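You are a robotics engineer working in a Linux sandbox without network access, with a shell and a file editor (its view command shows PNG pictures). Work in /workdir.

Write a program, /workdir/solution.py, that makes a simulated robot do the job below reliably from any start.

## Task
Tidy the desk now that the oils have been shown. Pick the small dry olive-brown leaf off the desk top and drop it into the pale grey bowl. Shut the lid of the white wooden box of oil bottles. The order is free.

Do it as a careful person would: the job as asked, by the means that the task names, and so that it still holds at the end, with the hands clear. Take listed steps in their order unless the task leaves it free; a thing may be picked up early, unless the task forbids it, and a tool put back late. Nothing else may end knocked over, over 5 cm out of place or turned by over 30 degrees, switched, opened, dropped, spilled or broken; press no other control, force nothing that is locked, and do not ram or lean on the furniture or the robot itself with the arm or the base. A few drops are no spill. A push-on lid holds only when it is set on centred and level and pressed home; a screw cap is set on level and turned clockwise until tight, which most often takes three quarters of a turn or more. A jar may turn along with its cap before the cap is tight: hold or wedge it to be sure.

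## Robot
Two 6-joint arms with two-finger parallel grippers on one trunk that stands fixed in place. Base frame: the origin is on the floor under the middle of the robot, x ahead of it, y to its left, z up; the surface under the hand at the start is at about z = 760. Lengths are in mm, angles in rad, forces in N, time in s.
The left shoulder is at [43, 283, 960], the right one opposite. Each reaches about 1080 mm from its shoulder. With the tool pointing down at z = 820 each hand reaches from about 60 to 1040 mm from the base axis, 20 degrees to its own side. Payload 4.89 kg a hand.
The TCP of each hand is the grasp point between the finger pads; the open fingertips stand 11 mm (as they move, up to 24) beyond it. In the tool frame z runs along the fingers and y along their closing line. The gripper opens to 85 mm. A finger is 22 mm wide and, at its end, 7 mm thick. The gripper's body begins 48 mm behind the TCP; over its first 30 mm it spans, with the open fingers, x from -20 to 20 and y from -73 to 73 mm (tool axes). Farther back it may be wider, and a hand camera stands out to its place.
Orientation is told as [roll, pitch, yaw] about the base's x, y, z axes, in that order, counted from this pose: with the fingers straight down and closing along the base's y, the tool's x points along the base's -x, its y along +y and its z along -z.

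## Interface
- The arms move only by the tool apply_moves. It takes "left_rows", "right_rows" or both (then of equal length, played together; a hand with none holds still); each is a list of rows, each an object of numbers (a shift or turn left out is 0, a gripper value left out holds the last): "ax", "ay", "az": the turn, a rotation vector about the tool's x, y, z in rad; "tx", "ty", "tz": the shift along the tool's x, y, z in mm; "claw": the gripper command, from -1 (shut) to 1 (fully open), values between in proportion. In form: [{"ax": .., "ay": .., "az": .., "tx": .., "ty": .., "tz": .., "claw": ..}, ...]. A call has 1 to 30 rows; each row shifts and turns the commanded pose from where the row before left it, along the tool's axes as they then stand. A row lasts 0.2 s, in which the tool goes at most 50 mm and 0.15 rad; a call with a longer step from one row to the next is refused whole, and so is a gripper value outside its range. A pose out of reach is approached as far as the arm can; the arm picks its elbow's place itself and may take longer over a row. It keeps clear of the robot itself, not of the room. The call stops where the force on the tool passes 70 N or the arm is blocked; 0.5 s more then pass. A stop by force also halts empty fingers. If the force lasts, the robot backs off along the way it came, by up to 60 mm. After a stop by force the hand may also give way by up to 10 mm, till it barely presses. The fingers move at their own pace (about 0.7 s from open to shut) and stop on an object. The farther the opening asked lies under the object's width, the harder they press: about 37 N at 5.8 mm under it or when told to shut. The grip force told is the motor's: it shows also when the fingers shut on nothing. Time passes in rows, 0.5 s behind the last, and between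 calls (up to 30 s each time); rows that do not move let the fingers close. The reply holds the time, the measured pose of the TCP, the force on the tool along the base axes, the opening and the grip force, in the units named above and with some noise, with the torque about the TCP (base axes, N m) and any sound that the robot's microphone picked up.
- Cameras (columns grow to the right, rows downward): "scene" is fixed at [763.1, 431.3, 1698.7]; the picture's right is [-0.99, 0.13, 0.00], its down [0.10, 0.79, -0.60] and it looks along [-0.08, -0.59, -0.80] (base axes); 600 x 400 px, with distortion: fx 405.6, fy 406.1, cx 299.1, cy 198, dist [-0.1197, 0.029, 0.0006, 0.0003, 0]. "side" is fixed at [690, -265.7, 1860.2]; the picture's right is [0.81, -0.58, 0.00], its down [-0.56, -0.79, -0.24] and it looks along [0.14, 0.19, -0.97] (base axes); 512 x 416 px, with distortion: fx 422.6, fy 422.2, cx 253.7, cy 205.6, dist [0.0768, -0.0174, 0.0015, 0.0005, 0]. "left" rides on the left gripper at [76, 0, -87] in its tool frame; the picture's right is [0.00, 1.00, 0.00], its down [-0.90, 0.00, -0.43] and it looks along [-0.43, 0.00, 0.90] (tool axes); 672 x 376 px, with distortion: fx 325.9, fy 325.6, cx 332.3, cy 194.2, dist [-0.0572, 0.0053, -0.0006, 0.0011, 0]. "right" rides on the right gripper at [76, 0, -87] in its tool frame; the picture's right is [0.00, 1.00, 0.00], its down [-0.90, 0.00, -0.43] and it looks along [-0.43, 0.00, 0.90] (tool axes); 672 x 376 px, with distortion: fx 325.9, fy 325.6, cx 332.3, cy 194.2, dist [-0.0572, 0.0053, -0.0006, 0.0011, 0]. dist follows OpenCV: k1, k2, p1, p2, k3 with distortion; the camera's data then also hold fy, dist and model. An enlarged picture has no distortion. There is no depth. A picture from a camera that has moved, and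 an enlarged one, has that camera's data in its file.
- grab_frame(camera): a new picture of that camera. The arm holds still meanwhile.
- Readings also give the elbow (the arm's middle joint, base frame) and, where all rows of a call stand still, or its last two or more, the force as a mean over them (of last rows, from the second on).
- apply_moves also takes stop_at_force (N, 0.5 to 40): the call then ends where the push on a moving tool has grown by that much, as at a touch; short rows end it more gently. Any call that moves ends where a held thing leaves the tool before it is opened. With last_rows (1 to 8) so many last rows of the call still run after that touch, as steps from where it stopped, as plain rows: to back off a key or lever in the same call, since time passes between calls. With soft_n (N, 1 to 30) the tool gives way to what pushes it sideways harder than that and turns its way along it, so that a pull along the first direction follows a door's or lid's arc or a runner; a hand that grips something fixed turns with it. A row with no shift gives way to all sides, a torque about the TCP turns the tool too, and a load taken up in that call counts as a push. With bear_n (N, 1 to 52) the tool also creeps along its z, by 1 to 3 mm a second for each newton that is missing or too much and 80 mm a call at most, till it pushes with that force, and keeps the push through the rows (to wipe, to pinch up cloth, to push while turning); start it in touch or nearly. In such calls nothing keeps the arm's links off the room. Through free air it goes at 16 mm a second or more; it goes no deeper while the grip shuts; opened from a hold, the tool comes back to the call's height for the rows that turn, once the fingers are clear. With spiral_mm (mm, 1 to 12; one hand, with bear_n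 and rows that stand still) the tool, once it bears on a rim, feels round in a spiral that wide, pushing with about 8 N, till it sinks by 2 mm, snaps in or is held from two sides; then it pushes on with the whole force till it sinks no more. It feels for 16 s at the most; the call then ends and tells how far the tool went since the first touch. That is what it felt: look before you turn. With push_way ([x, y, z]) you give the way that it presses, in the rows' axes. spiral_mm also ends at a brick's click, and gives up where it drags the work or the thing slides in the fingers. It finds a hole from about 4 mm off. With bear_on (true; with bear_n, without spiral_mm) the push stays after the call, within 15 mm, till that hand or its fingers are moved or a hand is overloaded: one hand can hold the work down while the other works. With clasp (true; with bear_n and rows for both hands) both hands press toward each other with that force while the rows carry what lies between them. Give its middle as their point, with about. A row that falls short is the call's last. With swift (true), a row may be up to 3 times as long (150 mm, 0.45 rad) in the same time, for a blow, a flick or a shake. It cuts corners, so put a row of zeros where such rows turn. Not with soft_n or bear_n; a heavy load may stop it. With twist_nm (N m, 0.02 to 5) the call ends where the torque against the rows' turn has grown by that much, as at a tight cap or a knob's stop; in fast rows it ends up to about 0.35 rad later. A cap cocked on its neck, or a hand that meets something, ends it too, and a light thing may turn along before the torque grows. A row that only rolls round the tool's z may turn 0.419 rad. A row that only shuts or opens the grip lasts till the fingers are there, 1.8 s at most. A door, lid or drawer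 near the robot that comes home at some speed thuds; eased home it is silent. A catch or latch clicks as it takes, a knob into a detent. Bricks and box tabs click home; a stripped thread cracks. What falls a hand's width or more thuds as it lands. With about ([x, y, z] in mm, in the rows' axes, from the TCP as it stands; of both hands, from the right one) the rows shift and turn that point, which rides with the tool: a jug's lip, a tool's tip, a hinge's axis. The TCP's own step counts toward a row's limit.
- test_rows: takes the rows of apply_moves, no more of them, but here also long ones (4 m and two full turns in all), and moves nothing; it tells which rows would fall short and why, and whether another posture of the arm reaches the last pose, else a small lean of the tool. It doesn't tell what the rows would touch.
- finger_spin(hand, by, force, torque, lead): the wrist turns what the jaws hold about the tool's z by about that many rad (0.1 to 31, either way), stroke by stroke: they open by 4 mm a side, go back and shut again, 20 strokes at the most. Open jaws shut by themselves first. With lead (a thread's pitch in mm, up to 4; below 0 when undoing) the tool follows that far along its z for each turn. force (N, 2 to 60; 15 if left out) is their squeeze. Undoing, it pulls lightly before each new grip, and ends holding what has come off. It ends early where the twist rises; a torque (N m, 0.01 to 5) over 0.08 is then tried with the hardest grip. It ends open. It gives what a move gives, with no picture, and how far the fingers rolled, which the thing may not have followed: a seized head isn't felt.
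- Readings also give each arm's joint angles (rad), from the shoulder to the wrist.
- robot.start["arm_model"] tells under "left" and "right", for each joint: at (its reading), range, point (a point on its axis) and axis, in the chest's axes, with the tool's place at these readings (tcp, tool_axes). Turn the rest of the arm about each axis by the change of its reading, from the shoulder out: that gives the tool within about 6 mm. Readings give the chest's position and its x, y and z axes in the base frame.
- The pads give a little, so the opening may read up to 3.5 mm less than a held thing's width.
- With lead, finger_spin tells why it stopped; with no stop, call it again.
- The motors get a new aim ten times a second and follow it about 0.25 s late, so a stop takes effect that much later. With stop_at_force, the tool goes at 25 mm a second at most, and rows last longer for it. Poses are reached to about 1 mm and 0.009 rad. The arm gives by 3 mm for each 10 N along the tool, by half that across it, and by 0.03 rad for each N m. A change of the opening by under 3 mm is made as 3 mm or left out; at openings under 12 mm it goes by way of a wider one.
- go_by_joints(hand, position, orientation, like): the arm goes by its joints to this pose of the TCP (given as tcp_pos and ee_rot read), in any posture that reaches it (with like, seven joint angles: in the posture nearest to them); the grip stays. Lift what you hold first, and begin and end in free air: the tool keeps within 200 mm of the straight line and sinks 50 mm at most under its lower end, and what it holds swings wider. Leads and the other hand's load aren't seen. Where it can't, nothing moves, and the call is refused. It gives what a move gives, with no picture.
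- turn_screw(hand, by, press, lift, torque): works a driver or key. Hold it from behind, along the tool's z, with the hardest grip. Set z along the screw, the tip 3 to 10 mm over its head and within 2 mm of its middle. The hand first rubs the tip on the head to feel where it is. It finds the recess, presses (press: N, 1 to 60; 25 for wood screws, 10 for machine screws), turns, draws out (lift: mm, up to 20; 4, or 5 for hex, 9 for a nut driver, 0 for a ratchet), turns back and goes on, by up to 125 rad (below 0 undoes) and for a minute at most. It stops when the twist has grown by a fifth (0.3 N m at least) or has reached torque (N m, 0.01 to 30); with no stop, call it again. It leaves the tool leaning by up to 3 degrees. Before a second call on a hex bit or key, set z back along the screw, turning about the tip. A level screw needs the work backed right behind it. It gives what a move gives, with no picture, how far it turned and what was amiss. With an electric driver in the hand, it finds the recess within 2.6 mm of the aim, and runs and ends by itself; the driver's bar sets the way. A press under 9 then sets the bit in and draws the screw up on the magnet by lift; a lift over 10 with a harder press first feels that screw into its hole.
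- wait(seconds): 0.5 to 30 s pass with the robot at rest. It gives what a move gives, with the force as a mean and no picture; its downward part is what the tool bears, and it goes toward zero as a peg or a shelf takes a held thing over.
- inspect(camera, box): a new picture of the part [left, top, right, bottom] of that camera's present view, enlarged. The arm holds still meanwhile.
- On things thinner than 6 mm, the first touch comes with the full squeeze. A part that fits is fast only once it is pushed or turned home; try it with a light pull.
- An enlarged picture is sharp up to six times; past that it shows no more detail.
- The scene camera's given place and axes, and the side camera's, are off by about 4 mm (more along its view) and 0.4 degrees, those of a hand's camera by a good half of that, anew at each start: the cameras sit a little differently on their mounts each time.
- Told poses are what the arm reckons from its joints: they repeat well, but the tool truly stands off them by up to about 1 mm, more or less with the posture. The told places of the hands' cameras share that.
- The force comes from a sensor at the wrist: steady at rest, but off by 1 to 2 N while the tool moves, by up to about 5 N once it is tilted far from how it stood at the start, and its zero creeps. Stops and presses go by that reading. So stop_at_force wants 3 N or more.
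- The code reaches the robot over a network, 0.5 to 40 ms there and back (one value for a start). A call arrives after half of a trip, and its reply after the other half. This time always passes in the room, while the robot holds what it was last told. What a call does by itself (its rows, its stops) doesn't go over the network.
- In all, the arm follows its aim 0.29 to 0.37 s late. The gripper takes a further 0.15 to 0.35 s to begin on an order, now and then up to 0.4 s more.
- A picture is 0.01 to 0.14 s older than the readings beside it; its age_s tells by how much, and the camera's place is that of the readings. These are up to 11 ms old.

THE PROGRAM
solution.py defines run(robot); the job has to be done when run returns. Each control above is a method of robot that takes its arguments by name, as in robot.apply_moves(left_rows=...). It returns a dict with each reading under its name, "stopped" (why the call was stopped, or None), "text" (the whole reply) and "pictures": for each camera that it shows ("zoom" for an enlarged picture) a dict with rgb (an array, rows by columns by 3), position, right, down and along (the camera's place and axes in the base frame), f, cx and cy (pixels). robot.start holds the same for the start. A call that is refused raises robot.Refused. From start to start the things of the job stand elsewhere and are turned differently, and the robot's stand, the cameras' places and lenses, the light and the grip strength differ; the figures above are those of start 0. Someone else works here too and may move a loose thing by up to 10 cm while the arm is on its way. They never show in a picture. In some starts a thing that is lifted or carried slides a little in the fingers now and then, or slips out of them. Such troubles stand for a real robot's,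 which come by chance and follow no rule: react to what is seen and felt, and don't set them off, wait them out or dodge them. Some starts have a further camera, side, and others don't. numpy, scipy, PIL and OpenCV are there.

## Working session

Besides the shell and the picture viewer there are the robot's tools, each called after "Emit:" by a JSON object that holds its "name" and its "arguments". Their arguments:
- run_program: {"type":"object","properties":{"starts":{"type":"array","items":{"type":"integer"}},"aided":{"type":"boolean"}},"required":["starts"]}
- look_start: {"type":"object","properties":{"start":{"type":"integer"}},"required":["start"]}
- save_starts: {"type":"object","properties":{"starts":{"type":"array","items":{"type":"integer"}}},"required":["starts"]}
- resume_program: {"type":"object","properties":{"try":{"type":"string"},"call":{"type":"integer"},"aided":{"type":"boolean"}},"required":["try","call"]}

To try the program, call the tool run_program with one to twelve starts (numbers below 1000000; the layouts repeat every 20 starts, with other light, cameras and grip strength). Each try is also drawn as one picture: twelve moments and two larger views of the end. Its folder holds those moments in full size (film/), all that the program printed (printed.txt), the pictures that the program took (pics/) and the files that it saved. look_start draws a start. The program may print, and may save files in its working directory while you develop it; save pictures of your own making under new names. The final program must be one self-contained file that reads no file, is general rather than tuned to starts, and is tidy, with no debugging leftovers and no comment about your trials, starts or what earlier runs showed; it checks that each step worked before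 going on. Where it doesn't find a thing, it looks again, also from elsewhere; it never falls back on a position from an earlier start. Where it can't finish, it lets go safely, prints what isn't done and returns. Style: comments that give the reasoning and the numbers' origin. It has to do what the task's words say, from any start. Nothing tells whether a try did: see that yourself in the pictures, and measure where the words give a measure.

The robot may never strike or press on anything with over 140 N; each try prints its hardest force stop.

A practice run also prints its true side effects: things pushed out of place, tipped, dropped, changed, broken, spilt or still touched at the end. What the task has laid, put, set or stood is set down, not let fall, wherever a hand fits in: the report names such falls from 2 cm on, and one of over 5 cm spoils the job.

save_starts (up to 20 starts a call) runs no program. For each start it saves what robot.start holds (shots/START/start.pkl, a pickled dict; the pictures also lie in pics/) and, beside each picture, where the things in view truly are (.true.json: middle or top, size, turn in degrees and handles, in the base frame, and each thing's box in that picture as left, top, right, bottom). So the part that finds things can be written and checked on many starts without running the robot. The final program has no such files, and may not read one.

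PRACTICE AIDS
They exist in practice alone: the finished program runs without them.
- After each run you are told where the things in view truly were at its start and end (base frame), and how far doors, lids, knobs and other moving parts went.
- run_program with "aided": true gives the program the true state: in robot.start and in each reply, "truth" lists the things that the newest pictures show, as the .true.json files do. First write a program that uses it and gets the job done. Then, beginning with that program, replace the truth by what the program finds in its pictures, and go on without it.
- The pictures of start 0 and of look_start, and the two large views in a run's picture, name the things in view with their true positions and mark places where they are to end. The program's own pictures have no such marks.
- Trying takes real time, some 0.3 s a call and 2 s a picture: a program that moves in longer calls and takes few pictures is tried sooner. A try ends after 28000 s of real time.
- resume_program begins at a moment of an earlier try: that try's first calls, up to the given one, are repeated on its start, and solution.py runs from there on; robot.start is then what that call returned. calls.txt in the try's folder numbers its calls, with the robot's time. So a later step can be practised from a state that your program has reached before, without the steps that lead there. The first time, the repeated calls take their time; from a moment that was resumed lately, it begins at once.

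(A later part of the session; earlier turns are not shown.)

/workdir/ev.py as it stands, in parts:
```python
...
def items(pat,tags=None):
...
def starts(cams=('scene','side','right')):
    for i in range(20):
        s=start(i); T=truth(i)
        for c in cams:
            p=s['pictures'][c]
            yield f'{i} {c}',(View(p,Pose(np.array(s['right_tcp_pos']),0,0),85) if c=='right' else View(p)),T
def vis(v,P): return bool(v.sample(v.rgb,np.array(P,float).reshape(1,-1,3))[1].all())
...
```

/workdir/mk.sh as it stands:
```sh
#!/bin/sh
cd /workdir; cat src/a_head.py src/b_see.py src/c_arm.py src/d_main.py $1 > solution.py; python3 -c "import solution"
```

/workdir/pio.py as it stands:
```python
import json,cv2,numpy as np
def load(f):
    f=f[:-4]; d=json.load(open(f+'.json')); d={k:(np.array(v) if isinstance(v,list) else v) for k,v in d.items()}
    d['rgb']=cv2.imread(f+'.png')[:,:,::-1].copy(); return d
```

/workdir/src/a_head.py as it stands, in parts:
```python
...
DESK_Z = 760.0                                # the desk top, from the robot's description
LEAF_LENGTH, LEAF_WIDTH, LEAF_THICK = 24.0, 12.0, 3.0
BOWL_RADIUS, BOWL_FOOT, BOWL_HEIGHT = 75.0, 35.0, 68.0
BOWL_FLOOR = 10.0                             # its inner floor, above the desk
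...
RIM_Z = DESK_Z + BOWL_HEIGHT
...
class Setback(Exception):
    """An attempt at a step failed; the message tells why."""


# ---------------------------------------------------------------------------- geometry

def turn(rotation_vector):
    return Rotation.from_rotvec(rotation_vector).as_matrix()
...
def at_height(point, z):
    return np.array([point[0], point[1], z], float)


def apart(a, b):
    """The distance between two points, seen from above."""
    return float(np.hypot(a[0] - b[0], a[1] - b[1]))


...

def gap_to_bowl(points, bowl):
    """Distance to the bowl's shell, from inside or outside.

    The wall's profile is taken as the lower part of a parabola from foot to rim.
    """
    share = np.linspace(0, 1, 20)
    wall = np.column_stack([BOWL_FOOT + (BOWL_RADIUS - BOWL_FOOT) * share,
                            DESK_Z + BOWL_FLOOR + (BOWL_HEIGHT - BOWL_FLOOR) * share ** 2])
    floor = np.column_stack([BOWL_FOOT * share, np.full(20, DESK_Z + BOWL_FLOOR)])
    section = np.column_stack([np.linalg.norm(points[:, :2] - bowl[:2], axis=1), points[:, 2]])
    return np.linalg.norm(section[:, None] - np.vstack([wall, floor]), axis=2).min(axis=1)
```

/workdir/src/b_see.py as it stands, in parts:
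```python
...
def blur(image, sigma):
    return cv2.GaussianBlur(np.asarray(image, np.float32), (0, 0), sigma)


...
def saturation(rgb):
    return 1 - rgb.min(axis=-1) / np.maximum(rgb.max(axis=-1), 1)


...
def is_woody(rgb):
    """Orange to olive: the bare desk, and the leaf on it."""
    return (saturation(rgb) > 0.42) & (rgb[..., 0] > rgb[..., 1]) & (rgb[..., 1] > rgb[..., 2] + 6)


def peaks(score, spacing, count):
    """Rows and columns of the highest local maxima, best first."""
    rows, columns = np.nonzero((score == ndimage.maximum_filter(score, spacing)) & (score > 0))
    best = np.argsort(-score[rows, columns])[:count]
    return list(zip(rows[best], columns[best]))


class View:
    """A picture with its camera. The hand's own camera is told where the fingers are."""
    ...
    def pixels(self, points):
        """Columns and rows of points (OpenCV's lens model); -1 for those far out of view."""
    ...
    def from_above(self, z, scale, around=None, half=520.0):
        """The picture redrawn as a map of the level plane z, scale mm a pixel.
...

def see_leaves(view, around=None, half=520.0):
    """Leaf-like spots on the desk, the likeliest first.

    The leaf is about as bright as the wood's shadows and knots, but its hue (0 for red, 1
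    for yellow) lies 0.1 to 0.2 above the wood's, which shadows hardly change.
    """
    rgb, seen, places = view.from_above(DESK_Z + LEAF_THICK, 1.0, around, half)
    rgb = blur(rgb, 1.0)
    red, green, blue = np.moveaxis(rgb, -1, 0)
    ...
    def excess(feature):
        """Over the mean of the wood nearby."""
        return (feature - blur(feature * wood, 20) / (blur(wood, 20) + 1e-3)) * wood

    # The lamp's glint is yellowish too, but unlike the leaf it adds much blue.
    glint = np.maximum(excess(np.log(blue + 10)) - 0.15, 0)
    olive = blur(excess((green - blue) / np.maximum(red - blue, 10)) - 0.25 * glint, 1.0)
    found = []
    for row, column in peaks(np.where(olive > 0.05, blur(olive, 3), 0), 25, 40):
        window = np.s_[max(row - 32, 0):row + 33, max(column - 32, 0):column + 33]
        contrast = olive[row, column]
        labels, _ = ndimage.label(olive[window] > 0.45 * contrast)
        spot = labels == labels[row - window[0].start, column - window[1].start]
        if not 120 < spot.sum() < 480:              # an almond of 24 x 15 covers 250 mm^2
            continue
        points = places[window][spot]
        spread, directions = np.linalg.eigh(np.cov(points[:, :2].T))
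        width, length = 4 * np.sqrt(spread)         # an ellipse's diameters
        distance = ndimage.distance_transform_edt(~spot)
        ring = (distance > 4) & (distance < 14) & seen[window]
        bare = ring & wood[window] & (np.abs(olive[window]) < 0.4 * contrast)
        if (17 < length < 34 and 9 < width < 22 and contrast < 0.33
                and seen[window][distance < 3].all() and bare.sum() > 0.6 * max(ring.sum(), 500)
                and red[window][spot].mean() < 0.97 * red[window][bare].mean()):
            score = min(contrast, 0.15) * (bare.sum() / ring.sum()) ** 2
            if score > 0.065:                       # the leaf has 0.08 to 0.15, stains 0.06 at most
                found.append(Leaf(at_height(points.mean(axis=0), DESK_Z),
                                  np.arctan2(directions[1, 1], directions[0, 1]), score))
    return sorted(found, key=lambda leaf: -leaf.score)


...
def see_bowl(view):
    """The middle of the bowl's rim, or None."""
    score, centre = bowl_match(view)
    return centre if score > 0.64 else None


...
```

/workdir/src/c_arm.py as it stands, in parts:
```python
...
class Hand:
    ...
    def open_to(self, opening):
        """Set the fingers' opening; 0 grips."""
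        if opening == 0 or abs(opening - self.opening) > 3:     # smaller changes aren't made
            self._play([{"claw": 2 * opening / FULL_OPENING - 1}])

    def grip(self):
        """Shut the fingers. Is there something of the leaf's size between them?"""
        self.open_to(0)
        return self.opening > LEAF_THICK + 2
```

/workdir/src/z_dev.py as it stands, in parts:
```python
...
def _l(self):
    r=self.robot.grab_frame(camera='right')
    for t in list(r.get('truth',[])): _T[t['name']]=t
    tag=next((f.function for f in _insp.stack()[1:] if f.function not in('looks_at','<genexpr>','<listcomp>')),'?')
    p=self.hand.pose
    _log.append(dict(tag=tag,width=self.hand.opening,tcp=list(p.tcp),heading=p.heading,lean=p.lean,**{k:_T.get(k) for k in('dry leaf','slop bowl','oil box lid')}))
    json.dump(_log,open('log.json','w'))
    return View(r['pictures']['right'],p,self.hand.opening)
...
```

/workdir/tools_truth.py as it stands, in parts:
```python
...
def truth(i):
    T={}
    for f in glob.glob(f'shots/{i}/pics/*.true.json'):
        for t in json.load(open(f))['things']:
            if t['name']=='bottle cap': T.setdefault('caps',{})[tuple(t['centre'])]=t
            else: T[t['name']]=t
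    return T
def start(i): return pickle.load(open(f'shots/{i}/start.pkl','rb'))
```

View /workdir/v/m.png

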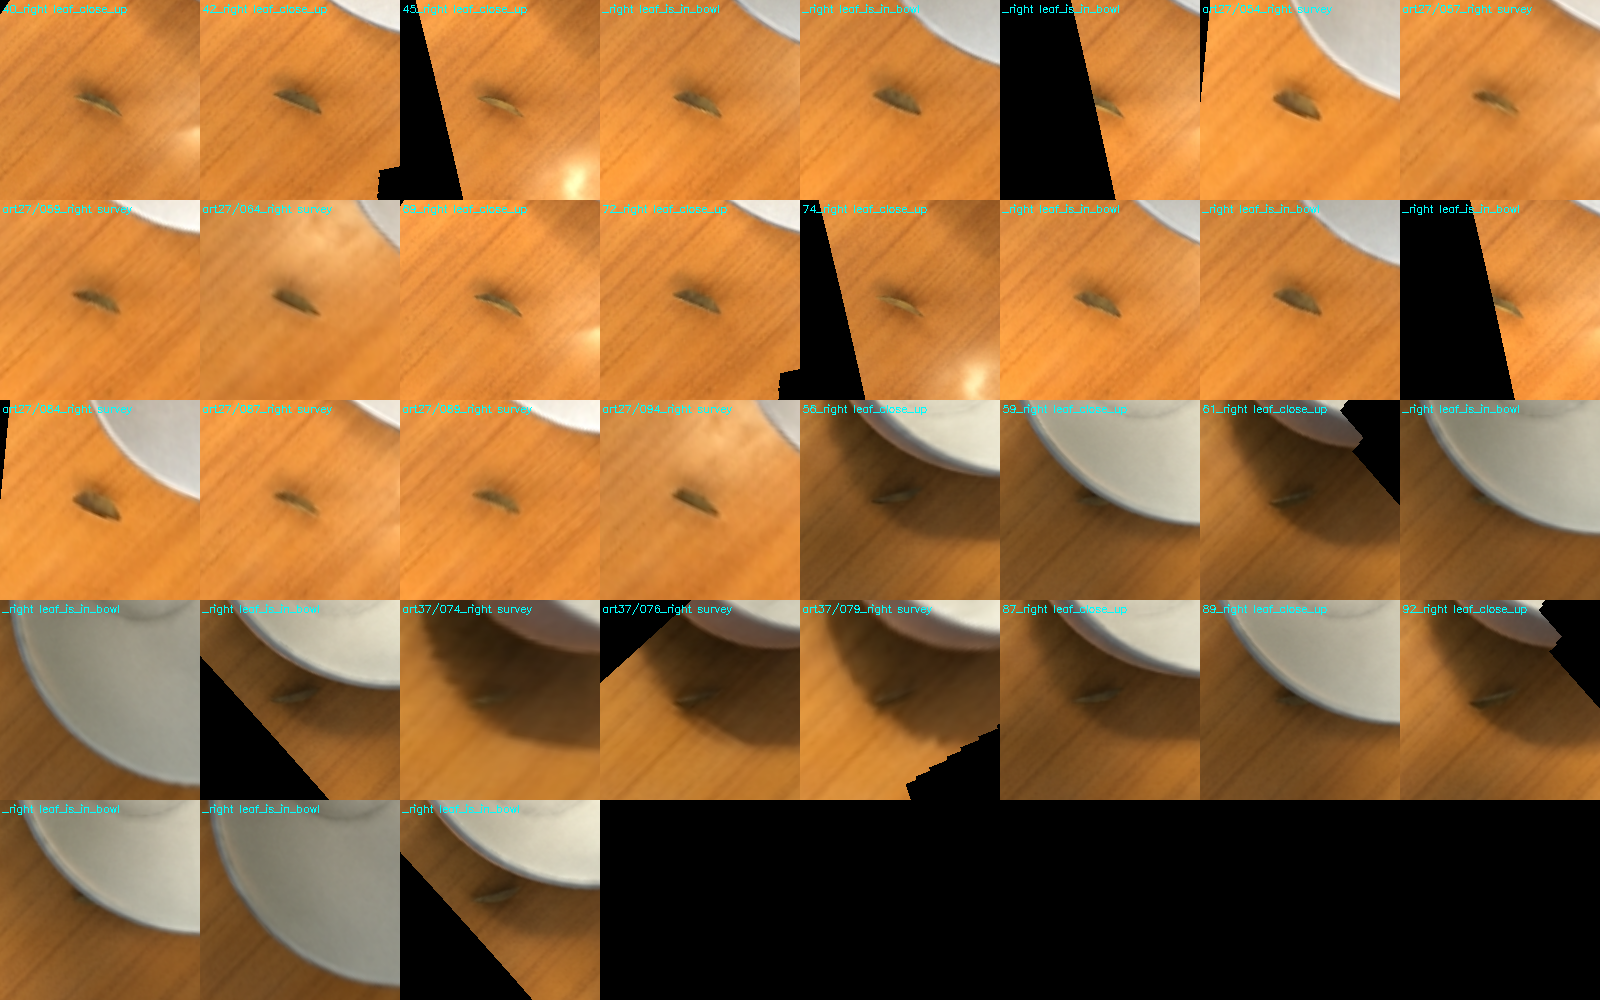

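```bash
cd /workdir && cat > t8.py <<'E'
from ev import *
import pickle
def cands(view, around=None, half=520.0):
    rgb, seen, places = view.from_above(DESK_Z + LEAF_THICK, 1.0, around, half)
    rgb = blur(rgb, 1.0)
    red, green, blue = np.moveaxis(rgb, -1, 0)
    wood = is_woody(rgb) & seen
    def excess(feature):
        return (feature - blur(feature * wood, 20) / (blur(wood, 20) + 1e-3)) * wood
    glint = np.maximum(excess(np.log(blue + 10)) - 0.15, 0)
    olive = blur(excess((green - blue) / np.maximum(red - blue, 10)) - 0.25 * glint, 1.0)
    found = []
    for row, column in peaks(np.where(olive > 0.04, blur(olive, 2), 0), 25, 60):
        window = np.s_[max(row - 32, 0):row + 33, max(column - 32, 0):column + 33]
        contrast = olive[row, column]
        labels, _ = ndimage.label(olive[window] > 0.45 * contrast)
        spot = labels == labels[row - window[0].start, column - window[1].start]
        if not 25 < spot.sum() < 600: continue
        points = places[window][spot]
        spread, directions = np.linalg.eigh(np.cov(points[:, :2].T))
        width, length = 4 * np.sqrt(spread)
        distance = ndimage.distance_transform_edt(~spot)
        ring = (distance > 4) & (distance < 14) & seen[window]
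        bare = ring & wood[window] & (np.abs(olive[window]) < 0.4 * contrast)
        if bare.sum()<20: continue
        found.append(dict(c=points.mean(0),area=spot.sum(),L=length,W=width,con=contrast,whole=seen[window][distance<3].all(),ring=ring.sum(),bare=bare.sum(),
           wring=(ring&wood[window]).sum(),dark=red[window][spot].mean()/red[window][bare].mean(),red=red[window][bare].mean(),yaw=np.arctan2(directions[1,1],directions[0,1])))
    return found
if __name__=='__main__':
  R=[]
  def gen():
    for p in('008*','010*','011*'):
        for run in sorted(glob.glob('runs/'+p)):
            for k,x in enumerate(items(run[5:])):
                if k<40: yield x
    yield from starts()
  for name,v,T in gen():
    d=T['dry leaf']; c=np.array(d['centre'])
    for f in cands(v):
        f.update(name=name,err=apart(f['c'],c),tilt=d['tilt'],z=c[2],dist=np.linalg.norm(v.position-f['c']),tyaw=d['yaw']); R.append(f)
  pickle.dump(R,open('v/cands.pkl','wb'))
E
time python3 t8.py; python3 - <<'E'
import pickle,numpy as np
R=pickle.load(open('/workdir/v/cands.pkl','rb'))
print(len(R))
def sh(f): print('%-42s err %4.0f area %3d L %4.1f W %4.1f con %.3f whole %d ring %4d bare %.2f wood %.2f dark %.2f red %3.0f dist %4.0f'%(f['name'][-42:],f['err'],f['area'],f['L'],f['W'],f['con'],f['whole'],f['ring'],f['bare']/f['ring'],f['wring']/f['ring'],f['dark'],f['red'],f['dist']))
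for f in R:
    if f['err']<20 and f['tilt']>45: sh(f)
E
```

```text
4307
011_start27/040_right leaf_close_up        err    1 area  68 L 18.5 W  4.8 con 0.125 whole 1 ring  926 bare 1.00 wood 1.00 dark 0.68 red 198 dist  257
011_start27/042_right leaf_close_up        err    0 area  80 L 17.0 W  6.1 con 0.136 whole 1 ring  908 bare 1.00 wood 1.00 dark 0.60 red 201 dist  274
011_start27/045_right leaf_close_up        err    2 area  60 L 18.2 W  4.3 con 0.091 whole 1 ring  918 bare 1.00 wood 1.00 dark 0.78 red 206 dist  245
011_start27/047_right leaf_is_in_bowl      err    2 area  79 L 17.0 W  6.1 con 0.125 whole 1 ring  918 bare 1.00 wood 1.00 dark 0.65 red 209 dist  323
011_start27/049_right leaf_is_in_bowl      err    0 area 108 L 19.0 W  7.4 con 0.112 whole 1 ring  964 bare 1.00 wood 1.00 dark 0.59 red 207 dist  342
011_start27/052_right leaf_is_in_bowl      err    4 area  58 L 13.5 W  5.6 con 0.121 whole 0 ring  526 bare 1.00 wood 1.00 dark 0.70 red 218 dist  305
011_start27/054_right survey               err    3 area  72 L 14.1 W  6.6 con 0.090 whole 1 ring  872 bare 1.00 wood 1.00 dark 0.65 red 226 dist  612
011_start27/057_right survey               err    2 area  75 L 16.8 W  6.0 con 0.084 whole 1 ring  908 bare 1.00 wood 1.00 dark 0.71 red 213 dist  505
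011_start27/059_right survey               err    0 area  71 L 16.6 W  5.6 con 0.113 whole 1 ring  900 bare 1.00 wood 1.00 dark 0.64 red 208 dist  515
011_start27/064_right survey               err    1 area  76 L 16.4 W  6.0 con 0.102 whole 1 ring  900 bare 1.00 wood 1.00 dark 0.60 red 210 dist  604
011_start27/069_right leaf_close_up        err    2 area  67 L 18.5 W  4.8 con 0.116 whole 1 ring  926 bare 1.00 wood 1.00 dark 0.67 red 218 dist  256
011_start27/072_right leaf_close_up        err    1 area  86 L 18.6 W  6.0 con 0.118 whole 1 ring  950 bare 1.00 wood 1.00 dark 0.59 red 205 dist  275
011_start27/074_right leaf_close_up        err    1 area  58 L 17.8 W  4.3 con 0.097 whole 1 ring  904 bare 1.00 wood 1.00 dark 0.79 red 190 dist  246
011_start27/077_right leaf_is_in_bowl      err    1 area  77 L 16.9 W  5.9 con 0.125 whole 1 ring  904 bare 1.00 wood 1.00 dark 0.62 red 217 dist  324
011_start27/079_right leaf_is_in_bowl      err    1 area 100 L 19.8 W  6.6 con 0.116 whole 1 ring  982 bare 1.00 wood 1.00 dark 0.58 red 205 dist  342
011_start27/082_right leaf_is_in_bowl      err    4 area  53 L 13.1 W  5.3 con 0.119 whole 0 ring  525 bare 1.00 wood 1.00 dark 0.70 red 227 dist  304
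011_start27/084_right survey               err    3 area  83 L 14.4 W  7.5 con 0.082 whole 1 ring  880 bare 1.00 wood 1.00 dark 0.64 red 220 dist  611
011_start27/087_right survey               err    2 area  73 L 16.2 W  6.0 con 0.080 whole 1 ring  900 bare 1.00 wood 1.00 dark 0.70 red 219 dist  504
011_start27/089_right survey               err    0 area  87 L 18.4 W  6.1 con 0.103 whole 1 ring  940 bare 1.00 wood 1.00 dark 0.65 red 214 dist  516
011_start27/094_right survey               err    2 area  85 L 16.6 W  6.6 con 0.101 whole 1 ring  908 bare 1.00 wood 1.00 dark 0.60 red 210 dist  605
011_start27/099_right leaf_close_up        err    2 area  73 L 19.8 W  4.9 con 0.113 whole 1 ring  954 bare 1.00 wood 1.00 dark 0.67 red 208 dist  257
011_start27/102_right leaf_close_up        err    0 area  80 L 17.9 W  5.9 con 0.129 whole 1 ring  926 bare 1.00 wood 1.00 dark 0.60 red 200 dist  273
011_start27/104_right leaf_close_up        err    2 area  63 L 19.6 W  4.3 con 0.096 whole 1 ring  950 bare 1.00 wood 1.00 dark 0.79 red 214 dist  245
011_start27/106_right leaf_is_in_bowl      err    1 area  91 L 19.8 W  6.0 con 0.115 whole 1 ring  978 bare 1.00 wood 1.00 dark 0.63 red 227 dist  324
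011_start27/109_right leaf_is_in_bowl      err    0 area  88 L 17.9 W  6.5 con 0.129 whole 1 ring  936 bare 1.00 wood 1.00 dark 0.59 red 204 dist  343
011_start27/111_right leaf_is_in_bowl      err    4 area  52 L 12.5 W  5.5 con 0.122 whole 0 ring  510 bare 1.00 wood 1.00 dark 0.71 red 216 dist  305
011_start27/113_right survey               err    3 area  79 L 14.6 W  7.1 con 0.103 whole 1 ring  890 bare 1.00 wood 1.00 dark 0.68 red 230 dist  611
011_start27/116_right survey               err    1 area  78 L 16.8 W  6.0 con 0.089 whole 1 ring  914 bare 1.00 wood 1.00 dark 0.69 red 218 dist  504
011_start27/118_right survey               err    0 area  88 L 18.2 W  6.2 con 0.099 whole 1 ring  936 bare 1.00 wood 1.00 dark 0.65 red 219 dist  515
011_start27/123_right survey               err    1 area  78 L 16.6 W  6.1 con 0.089 whole 1 ring  904 bare 1.00 wood 1.00 dark 0.63 red 227 dist  605
011_start37/056_right leaf_close_up        err    3 area  75 L 17.8 W  5.5 con 0.112 whole 1 ring  916 bare 1.00 wood 1.00 dark 0.71 red  88 dist  262
011_start37/059_right leaf_close_up        err    4 area  48 L 12.8 W  4.8 con 0.103 whole 1 ring  810 bare 0.61 wood 0.61 dark 0.69 red 100 dist  250
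011_start37/061_right leaf_close_up        err    3 area  74 L 16.4 W  5.9 con 0.124 whole 1 ring  898 bare 1.00 wood 1.00 dark 0.61 red  96 dist  270
011_start37/064_right leaf_is_in_bowl      err    8 area  31 L 10.0 W  4.1 con 0.093 whole 1 ring  762 bare 0.59 wood 0.59 dark 0.73 red 103 dist  289
011_start37/069_right leaf_is_in_bowl      err    3 area  91 L 20.8 W  5.8 con 0.084 whole 1 ring  964 bare 0.89 wood 0.89 dark 0.67 red  97 dist  269
011_start37/074_right survey               err    4 area  87 L 18.1 W  6.3 con 0.074 whole 1 ring  930 bare 1.00 wood 1.00 dark 0.71 red 103 dist  641
011_start37/076_right survey               err    2 area  78 L 16.0 W  6.4 con 0.068 whole 1 ring  894 bare 1.00 wood 1.00 dark 0.62 red  99 dist  565
011_start37/079_right survey               err    5 area  68 L 12.2 W  7.4 con 0.046 whole 1 ring  838 bare 0.89 wood 1.00 dark 0.65 red 110 dist  560
011_start37/087_right leaf_close_up        err    2 area  89 L 22.3 W  5.2 con 0.105 whole 1 ring 1002 bare 0.99 wood 1.00 dark 0.72 red  85 dist  261
011_start37/089_right leaf_close_up        err    4 area  53 L 12.8 W  5.4 con 0.098 whole 1 ring  830 bare 0.61 wood 0.61 dark 0.66 red  93 dist  249
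011_start37/092_right leaf_close_up        err    3 area  96 L 19.9 W  6.2 con 0.110 whole 1 ring  976 bare 1.00 wood 1.00 dark 0.63 red 102 dist  269
011_start37/094_right leaf_is_in_bowl      err    9 area  27 L  8.5 W  4.2 con 0.074 whole 1 ring  734 bare 0.59 wood 0.59 dark 0.75 red 109 dist  289
011_start37/099_right leaf_is_in_bowl      err    3 area  74 L 18.9 W  5.2 con 0.106 whole 1 ring  911 bare 0.91 wood 0.91 dark 0.71 red  98 dist  269
011_start37/103_right survey               err    3 area  83 L 16.5 W  6.5 con 0.071 whole 1 ring  902 bare 1.00 wood 1.00 dark 0.80 red 101 dist  644
011_start37/106_right survey               err    2 area  93 L 18.9 W  6.3 con 0.081 whole 1 ring  948 bare 1.00 wood 1.00 dark 0.66 red 107 dist  566
011_start37/108_right survey               err    3 area 108 L 18.3 W  7.8 con 0.057 whole 1 ring  952 bare 0.96 wood 1.00 dark 0.72 red 104 dist  561
011_start37/115_right leaf_close_up        err    3 area  87 L 22.3 W  5.2 con 0.098 whole 1 ring  990 bare 1.00 wood 1.00 dark 0.69 red  88 dist  261
011_start37/118_right leaf_close_up        err    4 area  45 L 12.2 W  4.8 con 0.109 whole 1 ring  802 bare 0.61 wood 0.61 dark 0.69 red  93 dist  249
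011_start37/120_right leaf_close_up        err    3 area  95 L 20.2 W  6.2 con 0.105 whole 1 ring  972 bare 1.00 wood 1.00 dark 0.63 red  93 dist  269
011_start37/122_right leaf_is_in_bowl      err   10 area  26 L  8.4 W  4.1 con 0.067 whole 1 ring  730 bare 0.58 wood 0.58 dark 0.77 red 108 dist  290
011_start37/127_right leaf_is_in_bowl      err    3 area  71 L 18.5 W  5.1 con 0.114 whole 1 ring  868 bare 0.84 wood 0.84 dark 0.67 red  94 dist  269
real	1m40.372s
user	1m33.855s
sys	0m6.257s
```

```bash
cd /workdir && python3 - <<'E'
import pickle,numpy as np
R=pickle.load(open('/workdir/v/cands.pkl','rb'))
def sh(f): print('%-42s at %s err %4.0f area %3d L %4.1f W %4.1f con %.3f ring %4d bare %.2f wood %.2f dark %.2f red %3.0f dist %4.0f'%(f['name'][-42:],f['c'][:2].round(),f['err'],f['area'],f['L'],f['W'],f['con'],f['ring'],f['bare']/f['ring'],f['wring']/f['ring'],f['dark'],f['red'],f['dist']))
def sc(f): return min(f['con'],.15)*(f['bare']/f['ring'])**2
ok=lambda f:f['whole'] and 40<f['area']<480 and 11<f['L']<34 and 3.5<f['W']<22 and f['con']<.33 and f['bare']>.55*max(f['ring'],500) and f['dark']<.97
print('FALSE')
for f in sorted([f for f in R if f['err']>25 and ok(f)],key=lambda f:-sc(f))[:32]: sh(f)
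print('TRUE flat')
T=[f for f in R if f['err']<15 and f['tilt']<45 and f['z']<765 and f['whole']]
for k in('area','L','W','con','dark'):
    print(k,np.percentile([f[k] for f in T],[0,5,25,50,75,95,100]).round(3))
E
```

```text
FALSE
18 side                                    at [458. 225.] err  381 area  72 L 13.6 W  7.0 con 0.104 ring  858 bare 0.90 wood 1.00 dark 0.94 red  77 dist 1553
19 scene                                   at [221.  17.] err  518 area  94 L 14.1 W  9.3 con 0.110 ring  922 bare 0.83 wood 0.86 dark 0.94 red  86 dist 1145
18 side                                    at [567. 336.] err  448 area 191 L 23.7 W 17.6 con 0.117 ring 1222 bare 0.80 wood 0.87 dark 0.80 red  56 dist 1543
17 side                                    at [411. 306.] err  666 area 119 L 17.7 W  8.9 con 0.091 ring  962 bare 0.85 wood 0.97 dark 0.95 red  71 dist 1526
17 side                                    at [432. 277.] err  631 area 156 L 20.3 W 10.4 con 0.077 ring 1032 bare 0.91 wood 1.00 dark 0.97 red  77 dist 1497
008_start37/034_right leaf                 at [949. 276.] err  350 area  80 L 17.4 W  6.1 con 0.101 ring  924 bare 0.78 wood 0.99 dark 0.41 red  68 dist  464
0 scene                                    at [ 760. -500.] err  499 area  97 L 15.8 W  8.1 con 0.072 ring  916 bare 0.93 wood 1.00 dark 0.95 red  97 dist 1320
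010_start43/007_right measure_box          at [963. 450.] err  557 area  57 L 17.1 W  4.9 con 0.160 ring  902 bare 0.64 wood 0.67 dark 0.93 red 119 dist  655
008_start37/047_right leaf                 at [952. 278.] err  348 area  55 L 15.3 W  5.0 con 0.091 ring  864 bare 0.82 wood 1.00 dark 0.45 red  61 dist  459
17 side                                    at [470. 235.] err  576 area 213 L 29.7 W  9.7 con 0.071 ring 1188 bare 0.91 wood 0.98 dark 0.87 red  93 dist 1451
010_start43/015_right shut_lid             at [961. 452.] err  558 area  68 L 15.8 W  6.3 con 0.142 ring  898 bare 0.63 wood 0.63 dark 0.94 red 116 dist  663
19 scene                                   at [379. -63.] err  342 area  93 L 15.4 W  8.0 con 0.076 ring  920 bare 0.85 wood 1.00 dark 0.93 red  92 dist 1023
18 scene                                   at [307. 279.] err  513 area  54 L 13.0 W  6.6 con 0.142 ring  845 bare 0.61 wood 0.62 dark 0.41 red  50 dist 1268
8 side                                     at [849. 496.] err  574 area 143 L 21.1 W 12.2 con 0.123 ring 1076 bare 0.65 wood 1.00 dark 0.89 red 176 dist 1704
19 scene                                   at [ 531. -202.] err  145 area  91 L 25.0 W  5.2 con 0.079 ring 1025 bare 0.81 wood 1.00 dark 0.56 red 165 dist  889
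18 scene                                   at [975. 337.] err  550 area  75 L 14.9 W  7.1 con 0.078 ring  890 bare 0.81 wood 0.91 dark 0.74 red  69 dist 1215
18 side                                    at [550. 371.] err  486 area 111 L 15.7 W  9.3 con 0.104 ring  932 bare 0.70 wood 1.00 dark 0.93 red  45 dist 1574
7 side                                     at [587. 250.] err  202 area  76 L 11.5 W  8.6 con 0.121 ring  850 bare 0.64 wood 0.76 dark 0.86 red  86 dist 1095
6 scene                                    at [424. 175.] err  465 area 113 L 15.4 W 12.1 con 0.063 ring  979 bare 0.88 wood 1.00 dark 0.92 red  65 dist 1192
011_start55/005_right measure_box          at [781. 238.] err  290 area 125 L 21.4 W  8.8 con 0.103 ring 1014 bare 0.68 wood 0.69 dark 0.79 red  78 dist  507
6 scene                                    at [441. 188.] err  470 area 148 L 22.5 W 13.3 con 0.064 ring 1139 bare 0.86 wood 1.00 dark 0.88 red  71 dist 1190
4 scene                                    at [581. 270.] err  573 area 242 L 28.0 W 14.1 con 0.077 ring 1272 bare 0.79 wood 0.83 dark 0.72 red  83 dist 1219
18 right                                   at [645. 214.] err  319 area 243 L 29.2 W 14.6 con 0.125 ring 1283 bare 0.61 wood 0.73 dark 0.77 red  70 dist  563
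19 side                                    at [565. 356.] err  607 area 125 L 14.9 W 11.3 con 0.056 ring  964 bare 0.91 wood 1.00 dark 0.90 red  82 dist 1532
010_start43/023_right leaf_close_up        at [787. 251.] err  335 area 159 L 16.5 W 14.1 con 0.089 ring 1075 bare 0.71 wood 0.88 dark 0.84 red  93 dist  442
011_start55/059_right leaf_close_up        at [976. 320.] err  317 area 136 L 21.7 W 12.3 con 0.089 ring 1092 bare 0.70 wood 0.94 dark 0.51 red  63 dist  501
4 scene                                    at [366. 227.] err  638 area 326 L 28.1 W 17.0 con 0.068 ring 1305 bare 0.79 wood 0.91 dark 0.96 red  58 dist 1281
0 side                                     at [432. 206.] err  312 area 198 L 26.9 W 13.4 con 0.061 ring 1197 bare 0.82 wood 1.00 dark 0.90 red 105 dist 1222
0 side                                     at [383. 153.] err  318 area 132 L 24.4 W  8.0 con 0.058 ring 1071 bare 0.84 wood 1.00 dark 0.81 red  97 dist 1214
13 scene                                   at [630. 232.] err  217 area 153 L 25.1 W  8.8 con 0.094 ring 1094 bare 0.65 wood 0.86 dark 0.68 red  96 dist 1472
6 scene                                    at [506. 259.] err  518 area 221 L 28.3 W 10.8 con 0.059 ring 1248 bare 0.82 wood 1.00 dark 0.87 red  75 dist 1197
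6 scene                                    at [460. 213.] err  486 area  72 L 12.5 W  7.7 con 0.058 ring  860 bare 0.82 wood 1.00 dark 0.91 red  63 dist 1194
TRUE flat
area [ 49.  169.7 194.  209.  223.  232.9 247. ]
L [10.888 18.063 20.049 20.943 21.493 22.079 22.628]
W [ 6.032 11.654 12.556 13.077 13.486 14.119 15.232]
con [0.094 0.104 0.125 0.14  0.157 0.208 0.238]
dark [0.59  0.713 0.757 0.781 0.81  0.861 0.917]
```

```bash
cd /workdir && cat > t9.py <<'E'
from ev import *
from PIL import Image
ims=[]
for i in range(20):
    s=start(i); T=truth(i); v=View(s['pictures']['scene'])
    rgb,seen,pl=v.from_above(760,3.5,np.array([800,-150,760]),560)
    im=np.ascontiguousarray((rgb*seen[...,None]).astype(np.uint8))
    def px(p): return tuple(int(x) for x in ((np.array(p[:2])-pl[0,0,:2])/3.5))
    b=T['slop bowl']['centre']; l=T['dry leaf']['centre']
    cv2.circle(im,px(b),int(75/3.5),(0,255,255),1); cv2.circle(im,px(b),int(35/3.5),(0,255,255),1); cv2.line(im,px(b),px(l),(0,255,0),1); cv2.circle(im,px(l),3,(255,0,255),1)
    cv2.circle(im,px([43,-283]),int(918/3.5),(255,255,255),1)
    im=np.ascontiguousarray(np.rot90(im[::-1])); cv2.putText(im,str(i),(3,14),0,0.5,(255,255,0)); ims.append(im)
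Image.fromarray(np.vstack([np.hstack(ims[i:i+5]) for i in range(0,20,5)])).save('v/m.png')
E
python3 t9.py
```

```text
(no output)
```

View /workdir/v/m.png

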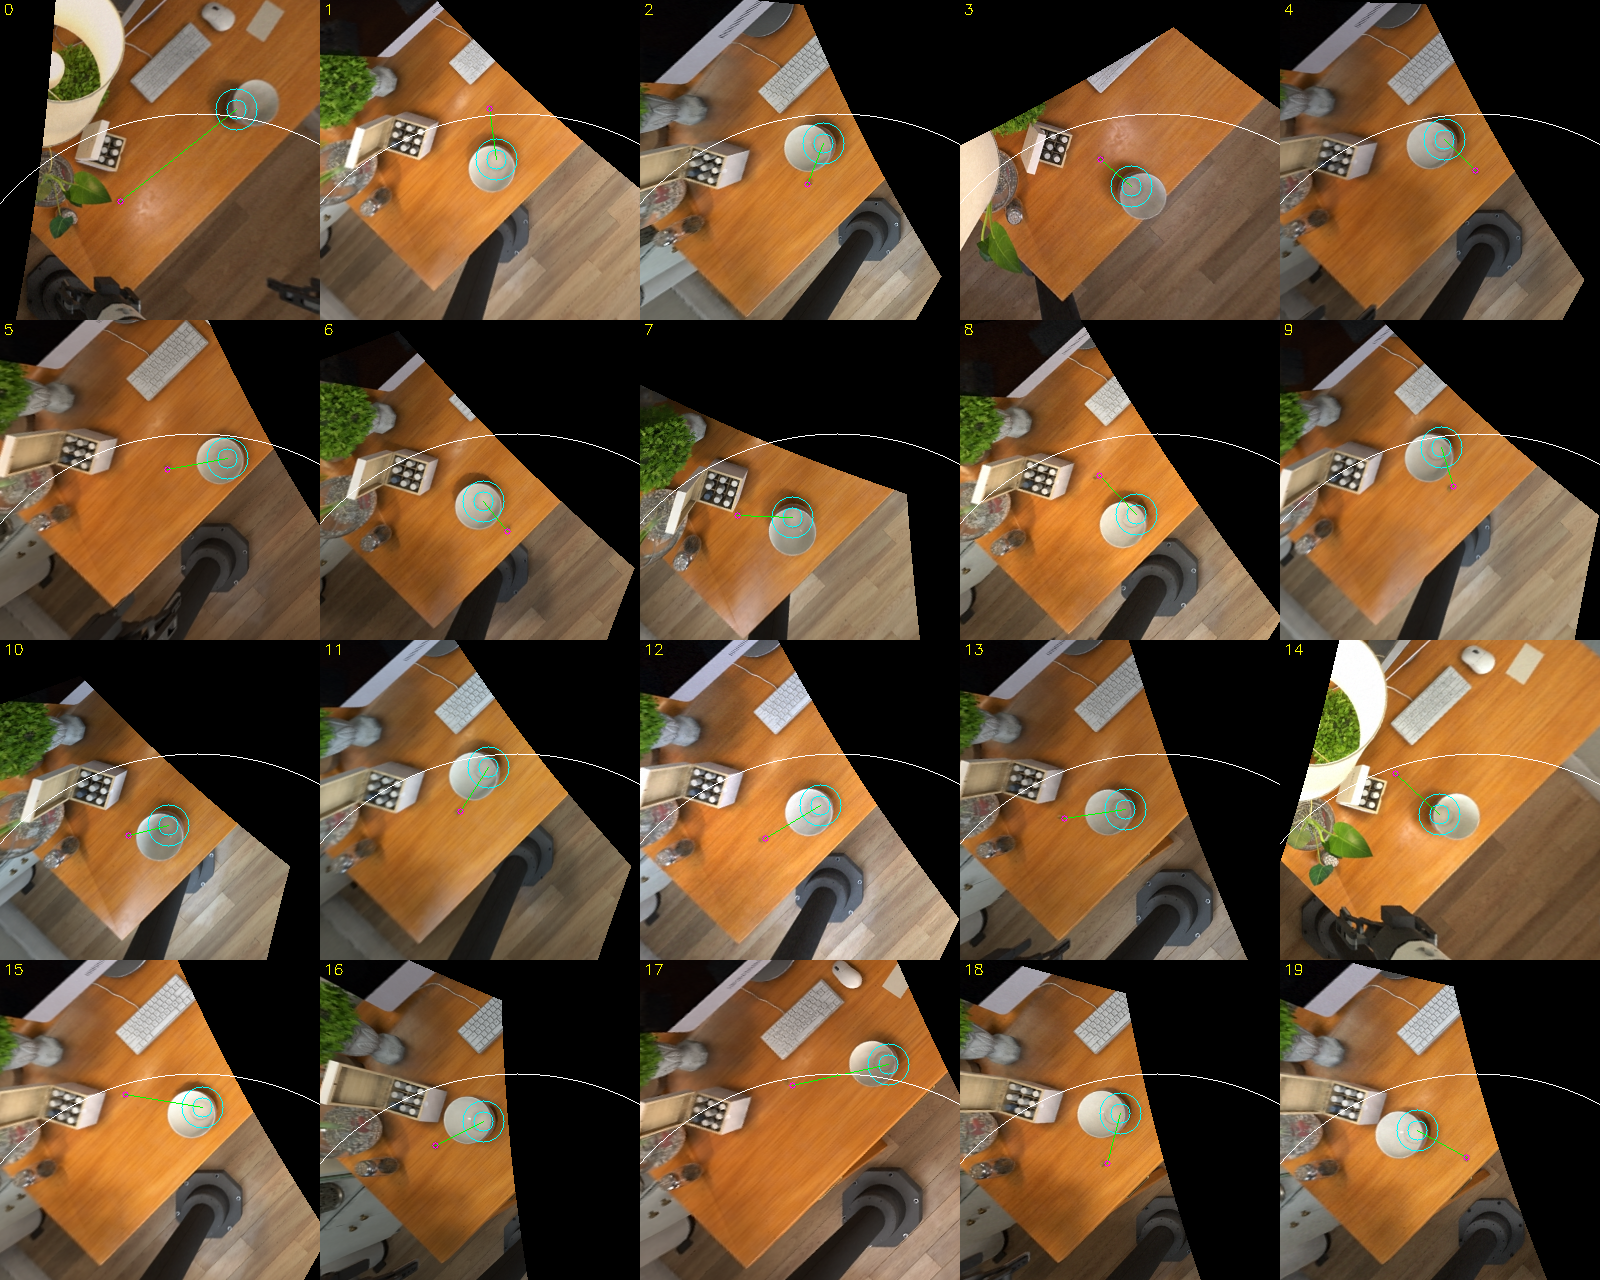

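```bash
cd /workdir && cp -r src v/src_before && python3 - <<'E'
def sub(f,a,b):
    s=open(f).read(); assert s.count(a)==1,(f,a,s.count(a)); open(f,'w').write(s.replace(a,b))
A,B,C,D='src/a_head.py','src/b_see.py','src/c_arm.py','src/d_main.py'
sub(A,'''    """An attempt at a step failed; the message tells why."""
''','''    """An attempt at a step failed; the message tells why."""


class DeadEnd(Setback):
    """A setback that another attempt wouldn't cure."""
''')
sub(C,'''        """Shut the fingers. Is there something of the leaf's size between them?"""
        self.open_to(0)
        return self.opening > LEAF_THICK + 2''','''        """Shut the fingers. Is there something between them, if only the leaf by its faces?"""
        self.open_to(0)
        return self.opening > LEAF_THICK / 2''')
sub(B,'''def see_leaves(view, around=None, half=520.0):''','''def see_leaves(view, bowl=None, around=None, half=520.0):''')
sub(B,'''    wood = is_woody(rgb) & seen

    def excess''','''    wood = is_woody(rgb) & seen
    # A leaf has bare wood all round it, unless that is hidden by the bowl.
    telling = seen if bowl is None else wood | seen & ~hidden_by_bowl(places, view.position, bowl)

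    def excess''')
sub(B,'''blur(olive, 3), 0), 25, 40):''','''blur(olive, 2), 0), 25, 60):''')
sub(B,'''        if not 120 < spot.sum() < 480:              # an almond of 24 x 15 covers 250 mm^2
''','''        if not 40 < spot.sum() < 480:               # it covers 210 mm^2 lying flat, 70 on its edge
''')
sub(B,'''(distance < 14) & seen[window]''','''(distance < 14) & telling[window]''')
sub(B,'''(17 < length < 34 and 9 < width < 22 and contrast < 0.33''','''(11 < length < 34 and 3.5 < width < 22 and contrast < 0.33''')
sub(B,'''< 0.97 * red[window][bare].mean()):''','''< 0.93 * red[window][bare].mean()):''')
sub(A,'''def gap_to_bowl(points, bowl):''','''def hidden_by_bowl(points, eye, bowl):
    """Which points on the desk lie behind the bowl? Its outside is taken as a stack of discs."""
    hidden = np.zeros(points.shape[:-1], bool)
    for share in np.linspace(0, 1, 5):
        rays = points + (eye - points) * BOWL_HEIGHT * share ** 2 / (eye[2] - DESK_Z)
        radius = BOWL_FOOT + (BOWL_RADIUS - BOWL_FOOT) * share + 6     # with its place's error
        hidden |= np.linalg.norm(rays[..., :2] - bowl[:2], axis=-1) < radius
    return hidden


def gap_to_bowl(points, bowl):''')
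E
cat > t1.py <<'E'
from ev import *
from collections import defaultdict
S=defaultdict(list);F=defaultdict(list);M=defaultdict(list)
def gen():
    for p in sys.argv[1:]:
        if p=='starts': yield from starts(); continue
        for run in sorted(glob.glob('runs/'+p)):
            for k,x in enumerate(items(run[5:])):
                if k<40: yield x
for name,v,T in gen():
    tag=name.split()[-1]
    if not T['dry leaf'] or not T['slop bowl']: continue
    c=np.array(T['dry leaf']['centre']); bowl=at_height(T['slop bowl']['centre'],RIM_Z); Ls=see_leaves(v,bowl)
    hit=False
    for l in Ls:
        if apart(l.centre,c)<25: S[tag].append(round(float(l.score),2)); hit=True
        else: F[tag].append((round(float(l.score),3),name[:18],tuple(l.centre[:2].astype(int).tolist()),round(apart(l.centre,bowl))))
    if not hit and vis(v,c) and c[2]<768 and not hidden_by_bowl(c[None],v.position,bowl)[0]: M[tag].append(name.split()[0][:18])
for k in set(S)|set(F)|set(M): print(k,'true',len(S[k]),sorted(S[k])[:6],'\n   false',sorted(F[k])[::-1],'\n   missed',M[k])
E
time python3 t1.py '008*' '010*' '011*' starts
```

```text
shut true 3 [0.1, 0.13, 0.15] 
   false [] 
   missed []
low true 8 [0.1, 0.12, 0.15, 0.15, 0.15, 0.15] 
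   false [] 
   missed []
right true 11 [0.1, 0.12, 0.12, 0.13, 0.13, 0.13] 
   false [] 
   missed []
side true 19 [0.1, 0.1, 0.1, 0.11, 0.11, 0.11] 
   false [(0.075, '18 side', (567, 335), 549)] 
   missed []
leaf true 8 [0.14, 0.15, 0.15, 0.15, 0.15, 0.15] 
   false [] 
   missed []
measure_box true 1 [0.14] 
   false [] 
   missed ['011_start27/007_ri', '011_start37/009_ri', '011_start53/005_ri', '011_start55/008_ri']
hover true 8 [0.13, 0.13, 0.14, 0.15, 0.15, 0.15] 
   false [] 
   missed []
leaf_close_up true 35 [0.09, 0.1, 0.1, 0.1, 0.1, 0.1] 
   false [] 
   missed ['011_start55/059_ri', '011_start55/061_ri']
survey true 39 [0.07, 0.07, 0.07, 0.08, 0.08, 0.08] 
   false [] 
   missed ['011_start37/079_ri', '011_start37/108_ri']
bowl true 1 [0.15] 
   false [] 
   missed []
scene true 20 [0.08, 0.09, 0.1, 0.1, 0.1, 0.1] 
   false [] 
   missed []
pick true 34 [0.1, 0.11, 0.11, 0.12, 0.13, 0.13] 
   false [] 
   missed []
box true 3 [0.11, 0.12, 0.14] 
   false [] 
   missed []
leaf_is_in_bowl true 9 [0.08, 0.11, 0.11, 0.11, 0.12, 0.12] 
   false [] 
   missed ['011_start27/052_ri', '011_start27/082_ri', '011_start27/111_ri']
shut_lid true 0 [] 
   false [] 
   missed ['011_start27/016_ri', '011_start37/017_ri', '011_start55/016_ri']
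real	2m36.449s
user	2m25.693s
sys	0m11.974s
```

```bash
cd /workdir && cat > t10.py <<'E'
from ev import *
from PIL import Image
ims=[]
for name,v,T in items('011_start55'):
    if any(k in name for k in('/059','/061','/063','/064')):
        d=T['dry leaf']; print(name,d,T['slop bowl']['centre']); c=np.array(d['centre'])
        im=v.rgb.astype(np.uint8).copy(); q=v.pixels(c[None])[0]; cv2.circle(im,(int(q[0]),int(q[1])),22,(0,255,255),1); ims.append(im)
Image.fromarray(np.hstack(ims[:2])).save('v/m.png')
def areas(view,bowl,th):
    rgb, seen, places = view.from_above(DESK_Z + BOWL_FLOOR, 1.0, bowl, 130)
    share = (view.position[2] - RIM_Z) / (view.position[2] - DESK_Z - BOWL_FLOOR)
    at_rim = view.position + share * (places - view.position)
    inside = seen & (np.linalg.norm(at_rim - bowl, axis=-1) < BOWL_RADIUS - 6)
    colour = saturation(blur(rgb, 1.0))
    labels, _ = ndimage.label(inside & (colour > np.median(colour[inside]) + th))
    return sorted(np.bincount(labels.ravel())[1:].tolist())[::-1][:2]
for p in('008*','010*','011*'):
  for run in sorted(glob.glob('runs/'+p)):
    for k,(name,v,T) in enumerate(items(run[5:])):
        if k>30 or name.split()[-1] not in('leaf_is_in_bowl','done','bowl'): continue
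        b=see_bowl(v)
        if b is None: print(name,'no bowl'); continue
        print(name,'IN' if apart(T['dry leaf']['centre'],b)<45 else 'out',[areas(v,b,t) for t in(.22,.16,.12)])
E
python3 t10.py
```

```text
011_start55/059_right leaf_close_up {'name': 'dry leaf', 'centre': [1000.0, 4.0, 762.0], 'size': [24.0, 12.0, 3.0], 'yaw': 142.0, 'tilt': 0, 'foot_top_z': [760.0, 763.0]} [842.0, -298.0, 794.0]
011_start55/061_right leaf_close_up {'name': 'dry leaf', 'centre': [1000.0, 4.0, 762.0], 'size': [24.0, 12.0, 3.0], 'yaw': 142.0, 'tilt': 0, 'foot_top_z': [760.0, 763.0]} [842.0, -298.0, 794.0]
011_start55/064_right leaf_close_up {'name': 'dry leaf', 'centre': [1000.0, 4.0, 762.0], 'size': [24.0, 12.0, 3.0], 'yaw': 142.0, 'tilt': 0, 'foot_top_z': [760.0, 763.0]} [842.0, -298.0, 794.0]
008_start21/062_right bowl out [[], [], []]
008_start21/070_right done out [[], [], []]
008_start27/033_right bowl IN [[372], [374], [375]]
008_start27/041_right done IN [[294], [327], [375]]
008_start34/034_right bowl out [[], [], []]
008_start34/043_right done out [[], [], []]
008_start37/059_right bowl out [[], [], []]
008_start37/067_right done out [[], [], []]
010_start41/049_right leaf_is_in_bowl IN [[271], [302], [323]]
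010_start42/047_right leaf_is_in_bowl IN [[265], [292], [318]]
010_start43/047_right leaf_is_in_bowl IN [[258], [289], [320]]
011_start21/063_right leaf_is_in_bowl IN [[275], [312], [353]]
011_start27/047_right leaf_is_in_bowl out [[], [], [4, 4]]
011_start27/049_right leaf_is_in_bowl out [[], [], []]
011_start27/052_right leaf_is_in_bowl out [[], [], []]
011_start27/077_right leaf_is_in_bowl out [[], [], []]
011_start27/079_right leaf_is_in_bowl out [[], [], []]
011_start27/082_right leaf_is_in_bowl out [[], [], []]
011_start37/064_right leaf_is_in_bowl out [[], [], []]
011_start37/066_right leaf_is_in_bowl out [[], [], []]
011_start37/069_right leaf_is_in_bowl out [[], [], []]
011_start37/094_right leaf_is_in_bowl out [[], [], []]
011_start37/096_right leaf_is_in_bowl out [[], [], []]
011_start37/099_right leaf_is_in_bowl out [[], [], []]
011_start50/096_right leaf_is_in_bowl IN [[326], [713, 41], [5594, 3]]
011_start53/046_right leaf_is_in_bowl IN [[282], [326], [378]]
011_start55/099_right leaf_is_in_bowl IN [[250], [268], [294]]
```

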